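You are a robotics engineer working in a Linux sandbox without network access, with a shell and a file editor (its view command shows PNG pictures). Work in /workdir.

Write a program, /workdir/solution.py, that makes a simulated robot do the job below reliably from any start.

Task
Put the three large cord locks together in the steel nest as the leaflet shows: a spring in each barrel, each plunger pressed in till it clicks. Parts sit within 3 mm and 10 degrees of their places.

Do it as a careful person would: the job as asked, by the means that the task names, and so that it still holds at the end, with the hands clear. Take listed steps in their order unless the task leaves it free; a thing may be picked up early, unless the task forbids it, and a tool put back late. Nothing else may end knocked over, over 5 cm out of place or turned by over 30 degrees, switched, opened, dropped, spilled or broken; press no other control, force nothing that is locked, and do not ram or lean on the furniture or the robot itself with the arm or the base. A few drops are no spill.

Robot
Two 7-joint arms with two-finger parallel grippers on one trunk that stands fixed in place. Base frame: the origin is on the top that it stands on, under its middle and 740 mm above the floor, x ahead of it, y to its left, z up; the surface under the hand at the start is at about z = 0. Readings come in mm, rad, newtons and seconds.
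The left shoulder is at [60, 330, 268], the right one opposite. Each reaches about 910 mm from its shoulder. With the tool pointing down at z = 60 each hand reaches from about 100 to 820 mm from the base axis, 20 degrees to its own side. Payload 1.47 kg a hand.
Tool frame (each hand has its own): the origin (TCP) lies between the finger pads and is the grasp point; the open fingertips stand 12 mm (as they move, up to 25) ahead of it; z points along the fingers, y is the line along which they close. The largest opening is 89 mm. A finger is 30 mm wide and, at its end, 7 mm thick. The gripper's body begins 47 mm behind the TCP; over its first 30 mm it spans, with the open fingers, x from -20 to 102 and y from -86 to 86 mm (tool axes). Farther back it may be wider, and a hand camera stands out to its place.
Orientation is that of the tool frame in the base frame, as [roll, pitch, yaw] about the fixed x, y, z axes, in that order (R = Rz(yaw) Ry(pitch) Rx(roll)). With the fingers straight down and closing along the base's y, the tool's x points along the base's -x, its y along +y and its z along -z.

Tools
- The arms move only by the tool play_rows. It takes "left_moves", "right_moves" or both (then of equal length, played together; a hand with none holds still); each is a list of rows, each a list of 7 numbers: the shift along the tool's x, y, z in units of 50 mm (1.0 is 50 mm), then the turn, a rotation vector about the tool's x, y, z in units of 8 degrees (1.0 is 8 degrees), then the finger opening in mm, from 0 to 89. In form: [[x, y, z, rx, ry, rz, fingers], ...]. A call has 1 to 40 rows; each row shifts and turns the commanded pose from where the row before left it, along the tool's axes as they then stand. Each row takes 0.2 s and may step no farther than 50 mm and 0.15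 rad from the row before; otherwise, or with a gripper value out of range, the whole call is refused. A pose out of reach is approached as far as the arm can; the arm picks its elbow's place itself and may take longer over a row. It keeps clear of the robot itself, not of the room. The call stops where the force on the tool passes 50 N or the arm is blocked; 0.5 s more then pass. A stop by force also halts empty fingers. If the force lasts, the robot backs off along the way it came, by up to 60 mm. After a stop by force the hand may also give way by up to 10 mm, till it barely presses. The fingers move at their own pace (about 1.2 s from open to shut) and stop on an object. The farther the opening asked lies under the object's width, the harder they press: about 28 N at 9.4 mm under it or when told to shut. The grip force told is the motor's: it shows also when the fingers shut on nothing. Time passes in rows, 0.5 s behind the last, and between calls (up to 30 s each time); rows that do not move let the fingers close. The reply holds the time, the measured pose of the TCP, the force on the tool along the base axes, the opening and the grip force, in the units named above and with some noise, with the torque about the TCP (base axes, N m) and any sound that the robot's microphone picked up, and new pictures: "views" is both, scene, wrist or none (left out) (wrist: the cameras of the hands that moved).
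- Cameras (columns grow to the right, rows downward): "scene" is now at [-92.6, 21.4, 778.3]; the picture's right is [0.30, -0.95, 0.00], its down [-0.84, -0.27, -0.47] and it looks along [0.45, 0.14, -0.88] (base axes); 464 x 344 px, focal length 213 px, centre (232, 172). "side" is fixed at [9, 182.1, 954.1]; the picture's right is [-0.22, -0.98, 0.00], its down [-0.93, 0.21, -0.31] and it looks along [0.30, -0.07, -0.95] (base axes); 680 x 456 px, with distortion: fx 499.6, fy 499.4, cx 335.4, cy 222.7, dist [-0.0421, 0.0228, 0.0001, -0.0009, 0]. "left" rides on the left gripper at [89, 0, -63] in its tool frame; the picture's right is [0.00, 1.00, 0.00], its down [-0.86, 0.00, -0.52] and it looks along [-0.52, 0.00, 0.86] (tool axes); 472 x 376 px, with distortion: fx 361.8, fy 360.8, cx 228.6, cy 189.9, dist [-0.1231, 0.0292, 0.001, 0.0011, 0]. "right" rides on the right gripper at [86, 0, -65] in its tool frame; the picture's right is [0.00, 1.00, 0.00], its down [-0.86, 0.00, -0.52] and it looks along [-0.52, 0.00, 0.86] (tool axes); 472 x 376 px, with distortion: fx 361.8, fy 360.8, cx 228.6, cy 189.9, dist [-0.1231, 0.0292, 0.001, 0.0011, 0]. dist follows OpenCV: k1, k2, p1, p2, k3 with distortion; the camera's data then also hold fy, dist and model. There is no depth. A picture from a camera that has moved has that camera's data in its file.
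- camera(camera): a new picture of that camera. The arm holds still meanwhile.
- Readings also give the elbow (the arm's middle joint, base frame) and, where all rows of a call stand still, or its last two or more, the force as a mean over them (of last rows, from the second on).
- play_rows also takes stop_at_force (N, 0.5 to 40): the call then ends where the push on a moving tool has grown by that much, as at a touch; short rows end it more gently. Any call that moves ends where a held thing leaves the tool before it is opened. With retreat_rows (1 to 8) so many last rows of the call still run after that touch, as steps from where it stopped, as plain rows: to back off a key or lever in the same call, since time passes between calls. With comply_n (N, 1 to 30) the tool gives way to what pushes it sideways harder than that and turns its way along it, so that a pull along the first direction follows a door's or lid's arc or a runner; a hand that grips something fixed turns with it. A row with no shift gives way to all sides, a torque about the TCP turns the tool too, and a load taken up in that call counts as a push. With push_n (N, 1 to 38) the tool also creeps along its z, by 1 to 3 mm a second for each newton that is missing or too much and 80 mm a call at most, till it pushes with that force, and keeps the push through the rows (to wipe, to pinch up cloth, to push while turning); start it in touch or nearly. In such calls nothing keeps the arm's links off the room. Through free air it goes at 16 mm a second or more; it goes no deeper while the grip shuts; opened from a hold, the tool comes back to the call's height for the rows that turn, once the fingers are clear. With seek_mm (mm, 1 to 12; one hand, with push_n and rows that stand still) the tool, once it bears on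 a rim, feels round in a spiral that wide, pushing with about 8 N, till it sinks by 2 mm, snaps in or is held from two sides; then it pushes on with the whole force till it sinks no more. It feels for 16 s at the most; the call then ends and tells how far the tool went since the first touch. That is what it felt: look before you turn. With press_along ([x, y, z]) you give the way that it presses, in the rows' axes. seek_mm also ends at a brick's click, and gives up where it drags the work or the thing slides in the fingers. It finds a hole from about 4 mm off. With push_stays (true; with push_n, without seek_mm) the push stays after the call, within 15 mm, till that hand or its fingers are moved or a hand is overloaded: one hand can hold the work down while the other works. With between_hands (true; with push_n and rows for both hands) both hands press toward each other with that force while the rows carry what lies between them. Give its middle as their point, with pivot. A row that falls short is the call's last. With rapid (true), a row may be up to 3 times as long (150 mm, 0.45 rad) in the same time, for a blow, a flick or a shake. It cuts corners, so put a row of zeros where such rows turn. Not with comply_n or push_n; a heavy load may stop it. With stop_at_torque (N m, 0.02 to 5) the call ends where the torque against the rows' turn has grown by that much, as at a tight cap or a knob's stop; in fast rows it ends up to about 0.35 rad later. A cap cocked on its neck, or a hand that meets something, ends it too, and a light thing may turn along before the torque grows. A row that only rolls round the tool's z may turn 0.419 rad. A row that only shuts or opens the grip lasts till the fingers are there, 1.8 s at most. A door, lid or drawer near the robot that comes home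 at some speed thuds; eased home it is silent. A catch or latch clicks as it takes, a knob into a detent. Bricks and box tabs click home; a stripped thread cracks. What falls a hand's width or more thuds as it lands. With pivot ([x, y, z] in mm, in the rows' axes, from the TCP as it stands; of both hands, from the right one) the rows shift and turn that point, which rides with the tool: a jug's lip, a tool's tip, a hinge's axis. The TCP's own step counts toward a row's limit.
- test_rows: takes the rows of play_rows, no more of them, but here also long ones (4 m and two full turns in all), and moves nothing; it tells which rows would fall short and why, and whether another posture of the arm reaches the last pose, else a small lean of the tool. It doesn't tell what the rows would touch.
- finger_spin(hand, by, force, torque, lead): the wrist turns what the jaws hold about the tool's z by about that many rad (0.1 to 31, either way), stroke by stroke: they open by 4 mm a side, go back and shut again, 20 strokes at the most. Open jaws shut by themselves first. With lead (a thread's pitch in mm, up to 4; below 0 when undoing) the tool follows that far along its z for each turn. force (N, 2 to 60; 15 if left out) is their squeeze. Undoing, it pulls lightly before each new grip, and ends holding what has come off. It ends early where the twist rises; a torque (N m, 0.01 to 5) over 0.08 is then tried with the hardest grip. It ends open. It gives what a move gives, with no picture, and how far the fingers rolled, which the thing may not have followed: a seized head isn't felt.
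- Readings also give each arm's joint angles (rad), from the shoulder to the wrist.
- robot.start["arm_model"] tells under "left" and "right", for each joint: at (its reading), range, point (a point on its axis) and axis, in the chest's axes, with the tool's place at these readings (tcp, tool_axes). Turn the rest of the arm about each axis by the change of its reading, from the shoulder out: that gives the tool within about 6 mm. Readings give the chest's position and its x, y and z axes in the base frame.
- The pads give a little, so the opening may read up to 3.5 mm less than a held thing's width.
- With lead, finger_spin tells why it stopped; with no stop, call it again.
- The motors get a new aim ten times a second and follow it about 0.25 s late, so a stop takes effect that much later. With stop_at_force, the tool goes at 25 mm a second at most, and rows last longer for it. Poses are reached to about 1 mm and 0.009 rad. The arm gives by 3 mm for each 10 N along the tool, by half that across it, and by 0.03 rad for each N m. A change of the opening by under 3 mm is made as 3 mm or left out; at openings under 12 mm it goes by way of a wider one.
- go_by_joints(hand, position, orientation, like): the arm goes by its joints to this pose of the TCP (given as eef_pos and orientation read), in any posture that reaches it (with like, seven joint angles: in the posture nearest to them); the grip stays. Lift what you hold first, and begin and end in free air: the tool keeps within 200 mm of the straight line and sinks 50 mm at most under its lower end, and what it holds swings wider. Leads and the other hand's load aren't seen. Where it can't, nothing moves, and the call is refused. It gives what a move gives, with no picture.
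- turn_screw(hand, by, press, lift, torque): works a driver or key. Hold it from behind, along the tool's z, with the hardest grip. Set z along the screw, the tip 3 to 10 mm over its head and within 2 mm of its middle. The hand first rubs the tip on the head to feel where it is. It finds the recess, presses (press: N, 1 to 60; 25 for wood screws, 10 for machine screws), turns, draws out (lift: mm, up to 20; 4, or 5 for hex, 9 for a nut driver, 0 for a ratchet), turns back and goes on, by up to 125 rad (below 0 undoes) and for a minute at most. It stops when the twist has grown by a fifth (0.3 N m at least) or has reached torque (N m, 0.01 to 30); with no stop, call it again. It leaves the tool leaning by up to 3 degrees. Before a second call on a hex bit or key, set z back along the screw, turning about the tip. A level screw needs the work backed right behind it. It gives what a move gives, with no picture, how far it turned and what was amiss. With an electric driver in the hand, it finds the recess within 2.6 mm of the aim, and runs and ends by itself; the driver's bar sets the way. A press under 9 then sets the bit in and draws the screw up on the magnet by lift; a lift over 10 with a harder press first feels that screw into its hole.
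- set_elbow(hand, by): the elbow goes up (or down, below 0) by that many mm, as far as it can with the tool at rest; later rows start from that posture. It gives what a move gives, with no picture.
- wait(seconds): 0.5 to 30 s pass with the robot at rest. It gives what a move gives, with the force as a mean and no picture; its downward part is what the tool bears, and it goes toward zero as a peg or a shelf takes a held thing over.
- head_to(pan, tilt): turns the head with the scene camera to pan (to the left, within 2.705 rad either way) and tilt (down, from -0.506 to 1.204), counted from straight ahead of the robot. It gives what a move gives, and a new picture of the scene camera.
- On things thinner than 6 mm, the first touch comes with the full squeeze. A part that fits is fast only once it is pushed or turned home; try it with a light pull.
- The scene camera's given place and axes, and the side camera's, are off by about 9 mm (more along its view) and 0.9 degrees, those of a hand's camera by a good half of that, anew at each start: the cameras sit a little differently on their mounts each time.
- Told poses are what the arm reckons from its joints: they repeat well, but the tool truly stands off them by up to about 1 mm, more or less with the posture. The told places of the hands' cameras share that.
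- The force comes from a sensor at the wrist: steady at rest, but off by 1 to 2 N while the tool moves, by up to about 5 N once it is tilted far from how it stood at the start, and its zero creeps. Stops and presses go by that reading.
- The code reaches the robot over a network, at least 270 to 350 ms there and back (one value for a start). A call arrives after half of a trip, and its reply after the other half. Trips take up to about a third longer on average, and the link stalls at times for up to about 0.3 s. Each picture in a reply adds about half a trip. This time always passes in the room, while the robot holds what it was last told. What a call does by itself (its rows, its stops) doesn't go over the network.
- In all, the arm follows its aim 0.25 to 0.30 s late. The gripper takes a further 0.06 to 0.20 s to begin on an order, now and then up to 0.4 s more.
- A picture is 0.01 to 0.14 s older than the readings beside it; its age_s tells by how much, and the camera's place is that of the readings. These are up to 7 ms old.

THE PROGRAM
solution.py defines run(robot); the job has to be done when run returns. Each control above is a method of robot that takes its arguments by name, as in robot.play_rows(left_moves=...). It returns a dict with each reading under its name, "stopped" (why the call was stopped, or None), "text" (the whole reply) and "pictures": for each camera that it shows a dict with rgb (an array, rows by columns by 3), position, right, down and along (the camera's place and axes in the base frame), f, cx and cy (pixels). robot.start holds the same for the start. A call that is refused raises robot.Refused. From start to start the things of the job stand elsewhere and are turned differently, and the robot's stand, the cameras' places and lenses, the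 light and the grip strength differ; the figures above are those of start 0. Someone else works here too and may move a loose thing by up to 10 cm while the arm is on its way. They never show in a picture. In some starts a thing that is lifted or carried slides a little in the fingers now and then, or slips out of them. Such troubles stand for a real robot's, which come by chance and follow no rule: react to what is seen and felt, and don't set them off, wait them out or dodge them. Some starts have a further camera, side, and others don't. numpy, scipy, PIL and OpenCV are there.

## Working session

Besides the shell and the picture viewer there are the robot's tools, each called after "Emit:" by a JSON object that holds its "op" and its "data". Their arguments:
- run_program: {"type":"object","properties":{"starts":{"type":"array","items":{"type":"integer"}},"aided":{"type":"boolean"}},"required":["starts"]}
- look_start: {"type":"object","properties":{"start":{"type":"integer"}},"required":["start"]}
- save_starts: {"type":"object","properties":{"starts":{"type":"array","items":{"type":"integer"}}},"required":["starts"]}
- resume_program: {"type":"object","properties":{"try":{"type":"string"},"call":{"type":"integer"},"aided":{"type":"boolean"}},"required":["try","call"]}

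Start 0 reads:
time_s: 0.0
left_eef_pos: [432.1, 473.4, 243.8]
left_orientation: [3.141, 0.0, 3.142]
left_force: [0.0, 0.0, 0.0]
left_ft_torque: [0.0, 0.0, 0.0]
left_gripper_width: 88.8
left_grip_force: 0.1
left_joint angles: [-0.463, -0.248, 0.087, 2.253, 0.024, 1.134, 2.752]
left_elbow: [42.9, 316.0, 564.9]
right_eef_pos: [462.6, 8.7, 312.2]
right_orientation: [-3.142, -0.002, 3.141]
right_force: [0.0, 0.0, 0.0]
right_ft_torque: [0.0, 0.0, 0.0]
right_gripper_width: 88.8
right_grip_force: 0.1
right_joint angles: [0.532, 0.166, 0.187, 1.599, -0.031, 1.381, -2.421]
right_elbow: [141.0, -271.0, 548.0]
chest position: [0.0, 0.0, 268.0]
chest axes: [[1.0, -0.0002, 0.0], [0.0002, 1.0, 0.0], [0.0, 0.0, 1.0]]
head pan, tilt: [0.307, 1.077]
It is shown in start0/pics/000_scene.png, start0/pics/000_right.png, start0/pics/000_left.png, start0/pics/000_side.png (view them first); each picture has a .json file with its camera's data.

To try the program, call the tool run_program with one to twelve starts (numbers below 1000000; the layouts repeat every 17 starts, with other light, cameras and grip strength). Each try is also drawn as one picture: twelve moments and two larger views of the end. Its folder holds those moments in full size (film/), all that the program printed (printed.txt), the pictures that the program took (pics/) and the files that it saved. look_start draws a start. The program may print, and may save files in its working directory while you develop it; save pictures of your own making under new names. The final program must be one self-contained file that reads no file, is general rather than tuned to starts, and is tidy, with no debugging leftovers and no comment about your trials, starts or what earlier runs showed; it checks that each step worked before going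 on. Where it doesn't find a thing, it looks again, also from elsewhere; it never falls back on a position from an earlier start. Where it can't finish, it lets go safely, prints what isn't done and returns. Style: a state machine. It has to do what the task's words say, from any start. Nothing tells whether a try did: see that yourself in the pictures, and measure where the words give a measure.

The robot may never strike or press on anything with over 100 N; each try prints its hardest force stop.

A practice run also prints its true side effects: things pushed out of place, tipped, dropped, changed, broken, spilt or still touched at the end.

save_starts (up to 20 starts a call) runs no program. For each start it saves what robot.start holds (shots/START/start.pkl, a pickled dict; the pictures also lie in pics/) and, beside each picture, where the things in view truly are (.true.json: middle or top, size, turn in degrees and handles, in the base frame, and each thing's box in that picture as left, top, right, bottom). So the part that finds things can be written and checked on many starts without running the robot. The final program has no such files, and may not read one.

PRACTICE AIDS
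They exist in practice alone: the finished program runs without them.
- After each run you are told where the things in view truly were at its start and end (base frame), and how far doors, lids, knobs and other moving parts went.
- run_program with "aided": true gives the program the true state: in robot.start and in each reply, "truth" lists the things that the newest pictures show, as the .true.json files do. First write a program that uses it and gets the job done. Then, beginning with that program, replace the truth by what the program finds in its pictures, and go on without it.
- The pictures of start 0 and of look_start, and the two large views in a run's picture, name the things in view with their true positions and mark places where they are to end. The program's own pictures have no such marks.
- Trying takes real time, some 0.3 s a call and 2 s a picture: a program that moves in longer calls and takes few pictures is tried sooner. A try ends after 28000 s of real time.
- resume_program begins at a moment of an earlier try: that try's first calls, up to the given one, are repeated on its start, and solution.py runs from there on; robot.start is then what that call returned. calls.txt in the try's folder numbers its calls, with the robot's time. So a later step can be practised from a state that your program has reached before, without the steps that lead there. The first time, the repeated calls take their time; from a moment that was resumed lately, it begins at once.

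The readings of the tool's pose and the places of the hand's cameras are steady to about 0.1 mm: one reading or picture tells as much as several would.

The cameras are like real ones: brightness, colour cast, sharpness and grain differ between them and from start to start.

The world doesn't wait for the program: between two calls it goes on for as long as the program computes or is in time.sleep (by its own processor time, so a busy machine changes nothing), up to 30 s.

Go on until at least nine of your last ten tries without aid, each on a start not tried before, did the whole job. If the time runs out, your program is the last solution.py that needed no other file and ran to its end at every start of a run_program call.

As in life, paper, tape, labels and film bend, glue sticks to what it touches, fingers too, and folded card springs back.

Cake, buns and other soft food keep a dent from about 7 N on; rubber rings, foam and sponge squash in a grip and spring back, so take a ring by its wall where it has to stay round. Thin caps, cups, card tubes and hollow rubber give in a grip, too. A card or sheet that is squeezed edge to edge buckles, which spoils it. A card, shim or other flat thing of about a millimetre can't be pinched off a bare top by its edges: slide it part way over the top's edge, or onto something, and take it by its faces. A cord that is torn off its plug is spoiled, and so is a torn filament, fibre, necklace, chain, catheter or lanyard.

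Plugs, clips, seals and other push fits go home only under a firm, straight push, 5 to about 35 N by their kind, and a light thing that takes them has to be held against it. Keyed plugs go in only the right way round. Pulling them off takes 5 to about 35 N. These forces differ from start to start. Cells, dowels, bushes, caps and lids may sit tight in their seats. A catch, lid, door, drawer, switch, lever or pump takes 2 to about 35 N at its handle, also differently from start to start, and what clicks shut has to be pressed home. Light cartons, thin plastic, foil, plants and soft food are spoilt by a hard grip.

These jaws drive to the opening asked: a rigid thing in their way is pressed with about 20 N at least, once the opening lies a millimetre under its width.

```bash
cd /workdir; ls -laR . | head -60; for f in start0/pics/*.json; do echo $f; cat $f; echo; done; nproc; free -g; python3 -V
```

```text
.:
total 16
drwxr-xr-x  4 agent agent 4096 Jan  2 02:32 .
drwxr-xr-x 22 root  root  4096 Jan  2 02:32 ..
drwxr-xr-x  2 agent agent 4096 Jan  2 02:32 pics
drwxr-xr-x  3 agent agent 4096 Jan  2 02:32 start0

./pics:
total 8
drwxr-xr-x 2 agent agent 4096 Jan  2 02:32 .
drwxr-xr-x 4 agent agent 4096 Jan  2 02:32 ..

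./start0:
total 12
drwxr-xr-x 3 agent agent 4096 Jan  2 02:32 .
drwxr-xr-x 4 agent agent 4096 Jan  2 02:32 ..
drwxr-xr-x 2 agent agent 4096 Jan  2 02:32 pics

./start0/pics:
total 1104
drwxr-xr-x 2 agent agent   4096 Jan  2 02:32 .
drwxr-xr-x 3 agent agent   4096 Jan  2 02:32 ..
-rw-r--r-- 1 agent agent    270 Jan  1  1970 000_left.json
-rw-r--r-- 1 agent agent 216008 Jan  1  1970 000_left.png
-rw-r--r-- 1 agent agent    266 Jan  1  1970 000_right.json
-rw-r--r-- 1 agent agent 225120 Jan  1  1970 000_right.png
-rw-r--r-- 1 agent agent    194 Jan  1  1970 000_scene.json
-rw-r--r-- 1 agent agent 257609 Jan  1  1970 000_scene.png
-rw-r--r-- 1 agent agent    273 Jan  1  1970 000_side.json
-rw-r--r-- 1 agent agent 402867 Jan  1  1970 000_side.png
start0/pics/000_left.json
{"position": [342.5, 473.9, 306.9], "right": [-0.0002, 1.0, 0.0006], "down": [0.8554, -0.0001, 0.5179], "along": [0.5179, 0.0007, -0.8554], "f": 361.8, "cx": 228.6, "cy": 189.9, "fy": 360.8, "dist": [-0.1231, 0.0292, 0.001, 0.0011, 0], "model": "radial", "age_s": 0.043}
start0/pics/000_right.json
{"position": [377.1, 7.9, 376.6], "right": [-0.0015, 1.0, 0.0002], "down": [0.8564, 0.0011, 0.5164], "along": [0.5164, 0.001, -0.8564], "f": 361.8, "cx": 228.6, "cy": 189.9, "fy": 360.8, "dist": [-0.1231, 0.0292, 0.001, 0.0011, 0], "model": "radial", "age_s": 0.038}
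start0/pics/000_scene.json
{"position": [-92.6, 21.4, 778.3], "right": [0.3018, -0.9534, 0.0], "down": [-0.8398, -0.2659, -0.4733], "along": [0.4513, 0.1429, -0.8809], "f": 212.9, "cx": 232.0, "cy": 172.0, "age_s": 0.046}
start0/pics/000_side.json
{"position": [9.0, 182.1, 954.1], "right": [-0.2199, -0.9755, 0.0], "down": [-0.9286, 0.2093, -0.3064], "along": [0.2989, -0.0674, -0.9519], "f": 499.6, "cx": 335.4, "cy": 222.7, "fy": 499.4, "dist": [-0.0421, 0.0228, 0.0001, -0.0009, 0], "model": "radial", "age_s": 0.049}
2
               total        used        free      shared  buff/cache   available
Mem:               3           0           3           0           0           3
Swap:              0           0           0
Python 3.13.15
```

View /workdir/start0/pics/000_scene.png

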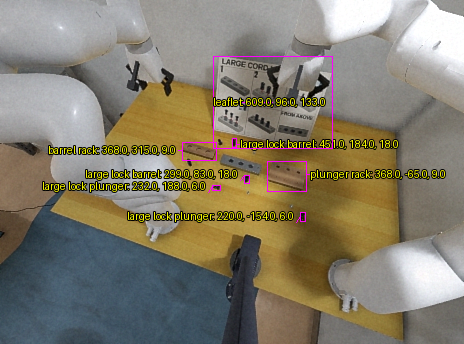

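View /workdir/start0/pics/000_right.png

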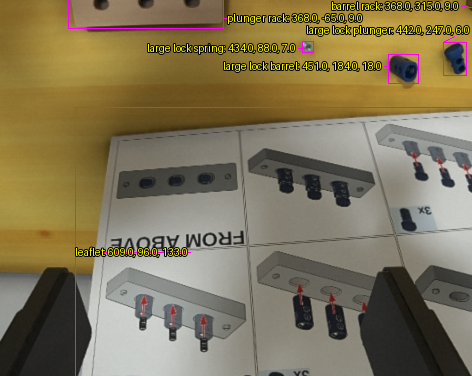

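View /workdir/start0/pics/000_left.png

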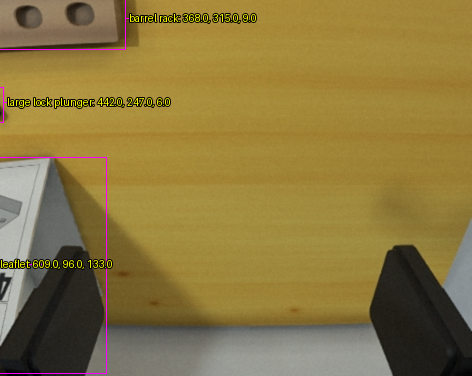

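View /workdir/start0/pics/000_side.png

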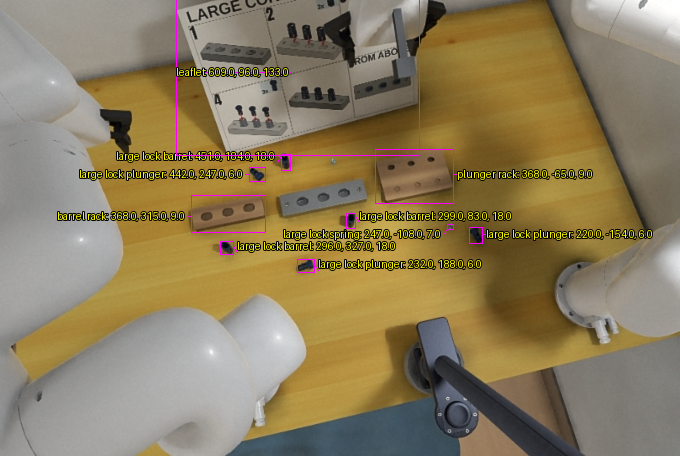

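Emit:
{"op": "save_starts", "data": {"starts": [0,1,2,3,4,5,6,7,8,9,10,11,12,13,14,15,16]}}

```text
shots/0: start.pkl, pics/000_scene.true.json, pics/000_right.true.json, pics/000_left.true.json, pics/000_side.true.json
shots/1: start.pkl, pics/000_scene.true.json, pics/000_right.true.json, pics/000_left.true.json, pics/000_side.true.json
shots/2: start.pkl, pics/000_scene.true.json, pics/000_right.true.json, pics/000_left.true.json, pics/000_side.true.json
shots/3: start.pkl, pics/000_scene.true.json, pics/000_right.true.json, pics/000_left.true.json, pics/000_side.true.json
shots/4: start.pkl, pics/000_scene.true.json, pics/000_right.true.json, pics/000_left.true.json, pics/000_side.true.json
shots/5: start.pkl, pics/000_scene.true.json, pics/000_right.true.json, pics/000_left.true.json, pics/000_side.true.json
shots/6: start.pkl, pics/000_scene.true.json, pics/000_right.true.json, pics/000_left.true.json, pics/000_side.true.json
shots/7: start.pkl, pics/000_scene.true.json, pics/000_right.true.json, pics/000_left.true.json, pics/000_side.true.json
shots/8: start.pkl, pics/000_scene.true.json, pics/000_right.true.json, pics/000_left.true.json, pics/000_side.true.json
shots/9: start.pkl, pics/000_scene.true.json, pics/000_right.true.json, pics/000_left.true.json, pics/000_side.true.json
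shots/10: start.pkl, pics/000_scene.true.json, pics/000_right.true.json, pics/000_left.true.json, pics/000_side.true.json
shots/11: start.pkl, pics/000_scene.true.json, pics/000_right.true.json, pics/000_left.true.json, pics/000_side.true.json
shots/12: start.pkl, pics/000_scene.true.json, pics/000_right.true.json, pics/000_left.true.json, pics/000_side.true.json
shots/13: start.pkl, pics/000_scene.true.json, pics/000_right.true.json, pics/000_left.true.json, pics/000_side.true.json
shots/14: start.pkl, pics/000_scene.true.json, pics/000_right.true.json, pics/000_left.true.json, pics/000_side.true.json
shots/15: start.pkl, pics/000_scene.true.json, pics/000_right.true.json, pics/000_left.true.json, pics/000_side.true.json
shots/16: start.pkl, pics/000_scene.true.json, pics/000_right.true.json, pics/000_left.true.json, pics/000_side.true.json
```

Emit:
{"op": "look_start", "data": {"start": 1}}

```text
time_s: 0.0
left_eef_pos: [453.8, 88.1, 265.8]
left_orientation: [3.14, 0.003, 3.138]
left_force: [0.0, 0.0, 0.0]
left_ft_torque: [0.0, 0.0, 0.0]
left_gripper_width: 88.8
left_grip_force: 0.0
left_joint angles: [0.501, -0.049, 0.051, 1.986, 0.0, 1.201, -2.594]
left_elbow: [92.1, 308.9, 563.1]
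right_eef_pos: [490.9, -306.6, 242.0]
right_orientation: [-3.14, 0.0, 3.14]
right_force: [0.0, 0.0, 0.0]
right_ft_torque: [0.0, 0.0, 0.0]
right_gripper_width: 88.8
right_grip_force: 0.0
right_joint angles: [1.433, -0.464, -1.208, 2.124, -0.463, 1.23, -2.712]
right_elbow: [93.0, -450.0, 537.9]
chest position: [-0.1, -0.2, 268.0]
chest axes: [[1.0, -0.0002, 0.0], [0.0002, 1.0, 0.0], [0.0, 0.0, 1.0]]
head pan, tilt: [-0.703, 1.201]
pictures: runs/002_start1/pics/000_scene.png, runs/002_start1/pics/000_right.png, runs/002_start1/pics/000_left.png, runs/002_start1/pics/000_side.png
```

```bash
cd /workdir; ls -R shots/0 runs; python3 - <<'E'
import pickle,json
s=pickle.load(open('shots/0/start.pkl','rb'))
for k,v in s.items():
    if k=='pictures':
        for c,p in v.items(): print(c,{a:(b if a!='rgb' else b.shape) for a,b in p.items()})
    else: print(k,v)
E
for f in shots/0/pics/*.true.json; do echo $f; cat $f; echo; done
```

```text
runs:
002_start1

runs/002_start1:
pics

runs/002_start1/pics:
000_left.json
000_left.png
000_right.json
000_right.png
000_scene.json
000_scene.png
000_side.json
000_side.png

shots/0:
pics
start.pkl

shots/0/pics:
000_left.json
000_left.png
000_left.true.json
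000_right.json
000_right.png
000_right.true.json
000_scene.json
000_scene.png
000_scene.true.json
000_side.json
000_side.png
000_side.true.json
stopped None
text time_s: 0.0
left_eef_pos: [432.1, 473.4, 243.8]
left_orientation: [3.141, 0.0, 3.142]
left_force: [0.0, 0.0, 0.0]
left_ft_torque: [0.0, 0.0, 0.0]
left_gripper_width: 88.8
left_grip_force: 0.1
left_joint angles: [-0.463, -0.248, 0.087, 2.253, 0.024, 1.134, 2.752]
left_elbow: [42.9, 316.0, 564.9]
right_eef_pos: [462.6, 8.7, 312.2]
right_orientation: [-3.142, -0.002, 3.141]
right_force: [0.0, 0.0, 0.0]
right_ft_torque: [0.0, 0.0, 0.0]
right_gripper_width: 88.8
right_grip_force: 0.1
right_joint angles: [0.532, 0.166, 0.187, 1.599, -0.031, 1.381, -2.421]
right_elbow: [141.0, -271.0, 548.0]
chest position: [0.0, 0.0, 268.0]
chest axes: [[1.0, -0.0002, 0.0], [0.0002, 1.0, 0.0], [0.0, 0.0, 1.0]]
head pan, tilt: [0.307, 1.077]
time_s 0.0
left_eef_pos [432.1, 473.4, 243.8]
left_orientation [3.141, 0.0, 3.142]
left_force [0.0, 0.0, 0.0]
left_ft_torque [0.0, 0.0, 0.0]
left_gripper_width 88.8
left_grip_force 0.1
left_joint angles [-0.463, -0.248, 0.087, 2.253, 0.024, 1.134, 2.752]
left_elbow [42.9, 316.0, 564.9]
right_eef_pos [462.6, 8.7, 312.2]
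right_orientation [-3.142, -0.002, 3.141]
right_force [0.0, 0.0, 0.0]
right_ft_torque [0.0, 0.0, 0.0]
right_gripper_width 88.8
right_grip_force 0.1
right_joint angles [0.532, 0.166, 0.187, 1.599, -0.031, 1.381, -2.421]
right_elbow [141.0, -271.0, 548.0]
chest position [0.0, 0.0, 268.0]
chest axes [[1.0, -0.0002, 0.0], [0.0002, 1.0, 0.0], [0.0, 0.0, 1.0]]
head pan, tilt [0.307, 1.077]
scene {'position': array([-92.6,  21.4, 778.3]), 'right': array([ 0.3018, -0.9534,  0.    ]), 'down': array([-0.8398, -0.2659, -0.4733]), 'along': array([ 0.4513,  0.1429, -0.8809]), 'f': 212.9, 'cx': 232.0, 'cy': 172.0, 'age_s': 0.046, 'rgb': (344, 464, 3)}
right {'position': array([377.1,   7.9, 376.6]), 'right': array([-1.5e-03,  1.0e+00,  2.0e-04]), 'down': array([0.8564, 0.0011, 0.5164]), 'along': array([ 0.5164,  0.001 , -0.8564]), 'f': 361.8, 'cx': 228.6, 'cy': 189.9, 'fy': 360.8, 'dist': array([-0.1231,  0.0292,  0.001 ,  0.0011,  0.    ]), 'model': 'radial', 'age_s': 0.038, 'rgb': (376, 472, 3)}
left {'position': array([342.5, 473.9, 306.9]), 'right': array([-2.e-04,  1.e+00,  6.e-04]), 'down': array([ 8.554e-01, -1.000e-04,  5.179e-01]), 'along': array([ 5.179e-01,  7.000e-04, -8.554e-01]), 'f': 361.8, 'cx': 228.6, 'cy': 189.9, 'fy': 360.8, 'dist': array([-0.1231,  0.0292,  0.001 ,  0.0011,  0.    ]), 'model': 'radial', 'age_s': 0.043, 'rgb': (376, 472, 3)}
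side {'position': array([  9. , 182.1, 954.1]), 'right': array([-0.2199, -0.9755,  0.    ]), 'down': array([-0.9286,  0.2093, -0.3064]), 'along': array([ 0.2989, -0.0674, -0.9519]), 'f': 499.6, 'cx': 335.4, 'cy': 222.7, 'fy': 499.4, 'dist': array([-0.0421,  0.0228,  0.0001, -0.0009,  0.    ]), 'model': 'radial', 'age_s': 0.049, 'rgb': (456, 680, 3)}
arm_model {'left': {'at': [-0.46321, -0.24749, 0.08779, 2.25339, 0.02391, 1.13464, 2.75326], 'range': [[-3.05433, 3.05433], [-2.02458, 2.05949], [-3.05433, 3.05433], [-0.05236, 3.15905], [-3.05433, 3.05433], [-1.65806, 3.10669], [-3.05433, 3.05433]], 'point': [[60.0, 330.0, 0.0], [60.0, 330.0, 0.0], [-4.2, 297.9, 284.1], [43.2, 316.5, 296.9], [361.6, 444.6, 222.5], [361.6, 444.6, 222.5], [431.9, 473.4, 125.5]], 'axis': [[0.0, 0.0, -1.0], [-0.4468, 0.8946, 0.0], [0.2191, 0.1094, -0.9695], [-0.3691, 0.9292, 0.0215], [-0.839, -0.343, 0.4224], [-0.3785, 0.9256, -0.0003], [-0.0003, 0.0002, 1.0]], 'slides': [False, False, False, False, False, False, False], 'tcp': [432.0, 473.4, -24.3], 'tool_axes': [[-1.0, 0.0002, -0.0003], [0.0002, 1.0, -0.0002], [0.0003, -0.0002, -1.0]]}, 'right': {'at': [0.53163, 0.16616, 0.18692, 1.59959, -0.03089, 1.38038, -2.42025], 'range': [[-3.05433, 3.05433], [-2.02458, 2.05949], [-3.05433, 3.05433], [-0.05236, 3.15905], [-3.05433, 3.05433], [-1.65806, 3.10669], [-3.05433, 3.05433]], 'point': [[60.0, -330.0, 0.0], [60.0, -330.0, 0.0], [101.8, -305.4, 289.0], [140.7, -271.2, 280.5], [405.7, -41.1, 291.2], [405.7, -41.1, 291.2], [462.6, 9.1, 194.1]], 'axis': [[0.0, 0.0, 1.0], [-0.5069, 0.862, 0.0], [0.1425, 0.0838, 0.9862], [-0.6561, 0.754, 0.0307], [0.7367, 0.6488, -0.1907], [-0.6608, 0.7505, 0.0005], [-0.0014, -0.0007, -1.0]], 'slides': [False, False, False, False, False, False, False], 'tcp': [462.4, 9.0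, 44.3], 'tool_axes': [[-1.0, -0.0007, 0.0014], [-0.0007, 1.0, -0.0007], [-0.0014, -0.0007, -1.0]]}}
shots/0/pics/000_left.true.json
{"time_s": 0.0, "things": [{"name": "large lock barrel", "centre": [296.0, 327.0, 18.0], "size": [20.0, 15.0, 36.0], "yaw": 49.0, "tilt": 0, "foot_top_z": [0.0, 36.0]}, {"name": "large lock spring", "centre": [434.0, 88.0, 7.0], "size": [8.0, 8.0, 14.0], "yaw": 46.0, "tilt": 0, "foot_top_z": [0.0, 14.0]}, {"name": "large lock barrel", "centre": [451.0, 184.0, 18.0], "size": [20.0, 15.0, 36.0], "yaw": -175.0, "tilt": 0, "foot_top_z": [0.0, 36.0]}, {"name": "large lock spring", "centre": [247.0, -108.0, 7.0], "size": [8.0, 8.0, 14.0], "yaw": 153.0, "tilt": 0, "foot_top_z": [0.0, 14.0]}, {"name": "large lock barrel", "centre": [299.0, 83.0, 18.0], "size": [20.0, 15.0, 36.0], "yaw": 155.0, "tilt": 0, "foot_top_z": [0.0, 36.0]}, {"name": "large lock plunger", "centre": [232.0, 188.0, 6.0], "size": [18.0, 13.0, 31.0], "yaw": 7.0, "tilt": 84, "foot_top_z": [-2.0, 14.0]}, {"name": "large lock plunger", "centre": [442.0, 247.0, 6.0], "size": [18.0, 13.0, 31.0], "yaw": -54.0, "tilt": 84, "foot_top_z": [-2.0, 14.0], "box": [-23, 87, 3, 122]}, {"name": "large lock plunger", "centre": [220.0, -154.0, 6.0], "size": [18.0, 13.0, 31.0], "yaw": 104.0, "tilt": 84, "foot_top_z": [-2.0, 14.0]}, {"name": "leaflet", "centre": [609.0, 96.0, 133.0], "size": [420.0, 193.0, 265.0], "yaw": -85.0, "tilt": 0, "foot_top_z": [0.0, 265.0], "box": [-24, 157, 106, 373]}, {"name": "barrel rack", "centre": [368.0, 315.0, 9.0], "size": [140.0, 44.0, 18.0], "yaw": -90.0, "tilt": 0, "foot_top_z": [0.0, 18.0], "box": [-19, -13, 125, 49]}, {"name": "plunger rack", "centre": [368.0, -65.0, 9.0], "size": [140.0, 88.0, 18.0], "yaw": -90.0, "tilt": 0, "foot_top_z": [0.0, 18.0]}]}
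shots/0/pics/000_right.true.json
{"time_s": 0.0, "things": [{"name": "large lock barrel", "centre": [296.0, 327.0, 18.0], "size": [20.0, 15.0, 36.0], "yaw": 49.0, "tilt": 0, "foot_top_z": [0.0, 36.0]}, {"name": "large lock spring", "centre": [434.0, 88.0, 7.0], "size": [8.0, 8.0, 14.0], "yaw": 46.0, "tilt": 0, "foot_top_z": [0.0, 14.0], "box": [302, 41, 313, 52]}, {"name": "large lock barrel", "centre": [451.0, 184.0, 18.0], "size": [20.0, 15.0, 36.0], "yaw": -175.0, "tilt": 0, "foot_top_z": [0.0, 36.0], "box": [388, 54, 418, 83]}, {"name": "large lock spring", "centre": [247.0, -108.0, 7.0], "size": [8.0, 8.0, 14.0], "yaw": 153.0, "tilt": 0, "foot_top_z": [0.0, 14.0]}, {"name": "large lock barrel", "centre": [299.0, 83.0, 18.0], "size": [20.0, 15.0, 36.0], "yaw": 155.0, "tilt": 0, "foot_top_z": [0.0, 36.0]}, {"name": "large lock plunger", "centre": [232.0, 188.0, 6.0], "size": [18.0, 13.0, 31.0], "yaw": 7.0, "tilt": 84, "foot_top_z": [-2.0, 14.0]}, {"name": "large lock plunger", "centre": [442.0, 247.0, 6.0], "size": [18.0, 13.0, 31.0], "yaw": -54.0, "tilt": 84, "foot_top_z": [-2.0, 14.0], "box": [443, 42, 466, 75]}, {"name": "large lock plunger", "centre": [220.0, -154.0, 6.0], "size": [18.0, 13.0, 31.0], "yaw": 104.0, "tilt": 84, "foot_top_z": [-2.0, 14.0]}, {"name": "leaflet", "centre": [609.0, 96.0, 133.0], "size": [420.0, 193.0, 265.0], "yaw": -85.0, "tilt": 0, "foot_top_z": [0.0, 265.0], "box": [75, 107, 481, 392]}, {"name": "barrel rack", "centre": [368.0, 315.0, 9.0], "size": [140.0, 44.0, 18.0], "yaw": -90.0, "tilt": 0, "foot_top_z": [0.0, 18.0], "box": [465, -6, 475, 7]}, {"name": "plunger rack", "centre": [368.0, -65.0, 9.0], "size": [140.0, 88.0, 18.0], "yaw": -90.0, "tilt": 0, "foot_top_z": [0.0, 18.0], "box": [68, -15, 223, 28]}]}
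shots/0/pics/000_scene.true.json
{"time_s": 0.0, "things": [{"name": "large lock barrel", "centre": [296.0, 327.0, 18.0], "size": [20.0, 15.0, 36.0], "yaw": 49.0, "tilt": 0, "foot_top_z": [0.0, 36.0]}, {"name": "large lock spring", "centre": [434.0, 88.0, 7.0], "size": [8.0, 8.0, 14.0], "yaw": 46.0, "tilt": 0, "foot_top_z": [0.0, 14.0]}, {"name": "large lock barrel", "centre": [451.0, 184.0, 18.0], "size": [20.0, 15.0, 36.0], "yaw": -175.0, "tilt": 0, "foot_top_z": [0.0, 36.0], "box": [232, 138, 236, 147]}, {"name": "large lock spring", "centre": [247.0, -108.0, 7.0], "size": [8.0, 8.0, 14.0], "yaw": 153.0, "tilt": 0, "foot_top_z": [0.0, 14.0]}, {"name": "large lock barrel", "centre": [299.0, 83.0, 18.0], "size": [20.0, 15.0, 36.0], "yaw": 155.0, "tilt": 0, "foot_top_z": [0.0, 36.0], "box": [244, 175, 249, 183]}, {"name": "large lock plunger", "centre": [232.0, 188.0, 6.0], "size": [18.0, 13.0, 31.0], "yaw": 7.0, "tilt": 84, "foot_top_z": [-2.0, 14.0], "box": [212, 185, 220, 190]}, {"name": "large lock plunger", "centre": [442.0, 247.0, 6.0], "size": [18.0, 13.0, 31.0], "yaw": -54.0, "tilt": 84, "foot_top_z": [-2.0, 14.0]}, {"name": "large lock plunger", "centre": [220.0, -154.0, 6.0], "size": [18.0, 13.0, 31.0], "yaw": 104.0, "tilt": 84, "foot_top_z": [-2.0, 14.0], "box": [300, 212, 305, 221]}, {"name": "leaflet", "centre": [609.0, 96.0, 133.0], "size": [420.0, 193.0, 265.0], "yaw": -85.0, "tilt": 0, "foot_top_z": [0.0, 265.0], "box": [213, 56, 332, 148]}, {"name": "barrel rack", "centre": [368.0, 315.0, 9.0], "size": [140.0, 44.0, 18.0], "yaw": -90.0, "tilt": 0, "foot_top_z": [0.0, 18.0], "box": [182, 142, 216, 160]}, {"name": "plunger rack", "centre": [368.0, -65.0, 9.0], "size": [140.0, 88.0, 18.0], "yaw": -90.0, "tilt": 0, "foot_top_z": [0.0, 18.0], "box": [267, 161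, 306, 191]}]}
shots/0/pics/000_side.true.json
{"time_s": 0.0, "things": [{"name": "large lock barrel", "centre": [296.0, 327.0, 18.0], "size": [20.0, 15.0, 36.0], "yaw": 49.0, "tilt": 0, "foot_top_z": [0.0, 36.0], "box": [220, 241, 233, 254]}, {"name": "large lock spring", "centre": [434.0, 88.0, 7.0], "size": [8.0, 8.0, 14.0], "yaw": 46.0, "tilt": 0, "foot_top_z": [0.0, 14.0]}, {"name": "large lock barrel", "centre": [451.0, 184.0, 18.0], "size": [20.0, 15.0, 36.0], "yaw": -175.0, "tilt": 0, "foot_top_z": [0.0, 36.0], "box": [281, 154, 290, 170]}, {"name": "large lock spring", "centre": [247.0, -108.0, 7.0], "size": [8.0, 8.0, 14.0], "yaw": 153.0, "tilt": 0, "foot_top_z": [0.0, 14.0], "box": [447, 224, 453, 229]}, {"name": "large lock barrel", "centre": [299.0, 83.0, 18.0], "size": [20.0, 15.0, 36.0], "yaw": 155.0, "tilt": 0, "foot_top_z": [0.0, 36.0], "box": [346, 213, 355, 228]}, {"name": "large lock plunger", "centre": [232.0, 188.0, 6.0], "size": [18.0, 13.0, 31.0], "yaw": 7.0, "tilt": 84, "foot_top_z": [-2.0, 14.0], "box": [297, 259, 314, 272]}, {"name": "large lock plunger", "centre": [442.0, 247.0, 6.0], "size": [18.0, 13.0, 31.0], "yaw": -54.0, "tilt": 84, "foot_top_z": [-2.0, 14.0], "box": [249, 167, 265, 181]}, {"name": "large lock plunger", "centre": [220.0, -154.0, 6.0], "size": [18.0, 13.0, 31.0], "yaw": 104.0, "tilt": 84, "foot_top_z": [-2.0, 14.0], "box": [469, 227, 482, 243]}, {"name": "leaflet", "centre": [609.0, 96.0, 133.0], "size": [420.0, 193.0, 265.0], "yaw": -85.0, "tilt": 0, "foot_top_z": [0.0, 265.0], "box": [176, -15, 419, 155]}, {"name": "barrel rack", "centre": [368.0, 315.0, 9.0], "size": [140.0, 44.0, 18.0], "yaw": -90.0, "tilt": 0, "foot_top_z": [0.0, 18.0], "box": [191, 195, 265, 232]}, {"name": "plunger rack", "centre": [368.0, -65.0, 9.0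], "size": [140.0, 88.0, 18.0], "yaw": -90.0, "tilt": 0, "foot_top_z": [0.0, 18.0], "box": [375, 149, 453, 203]}]}
```

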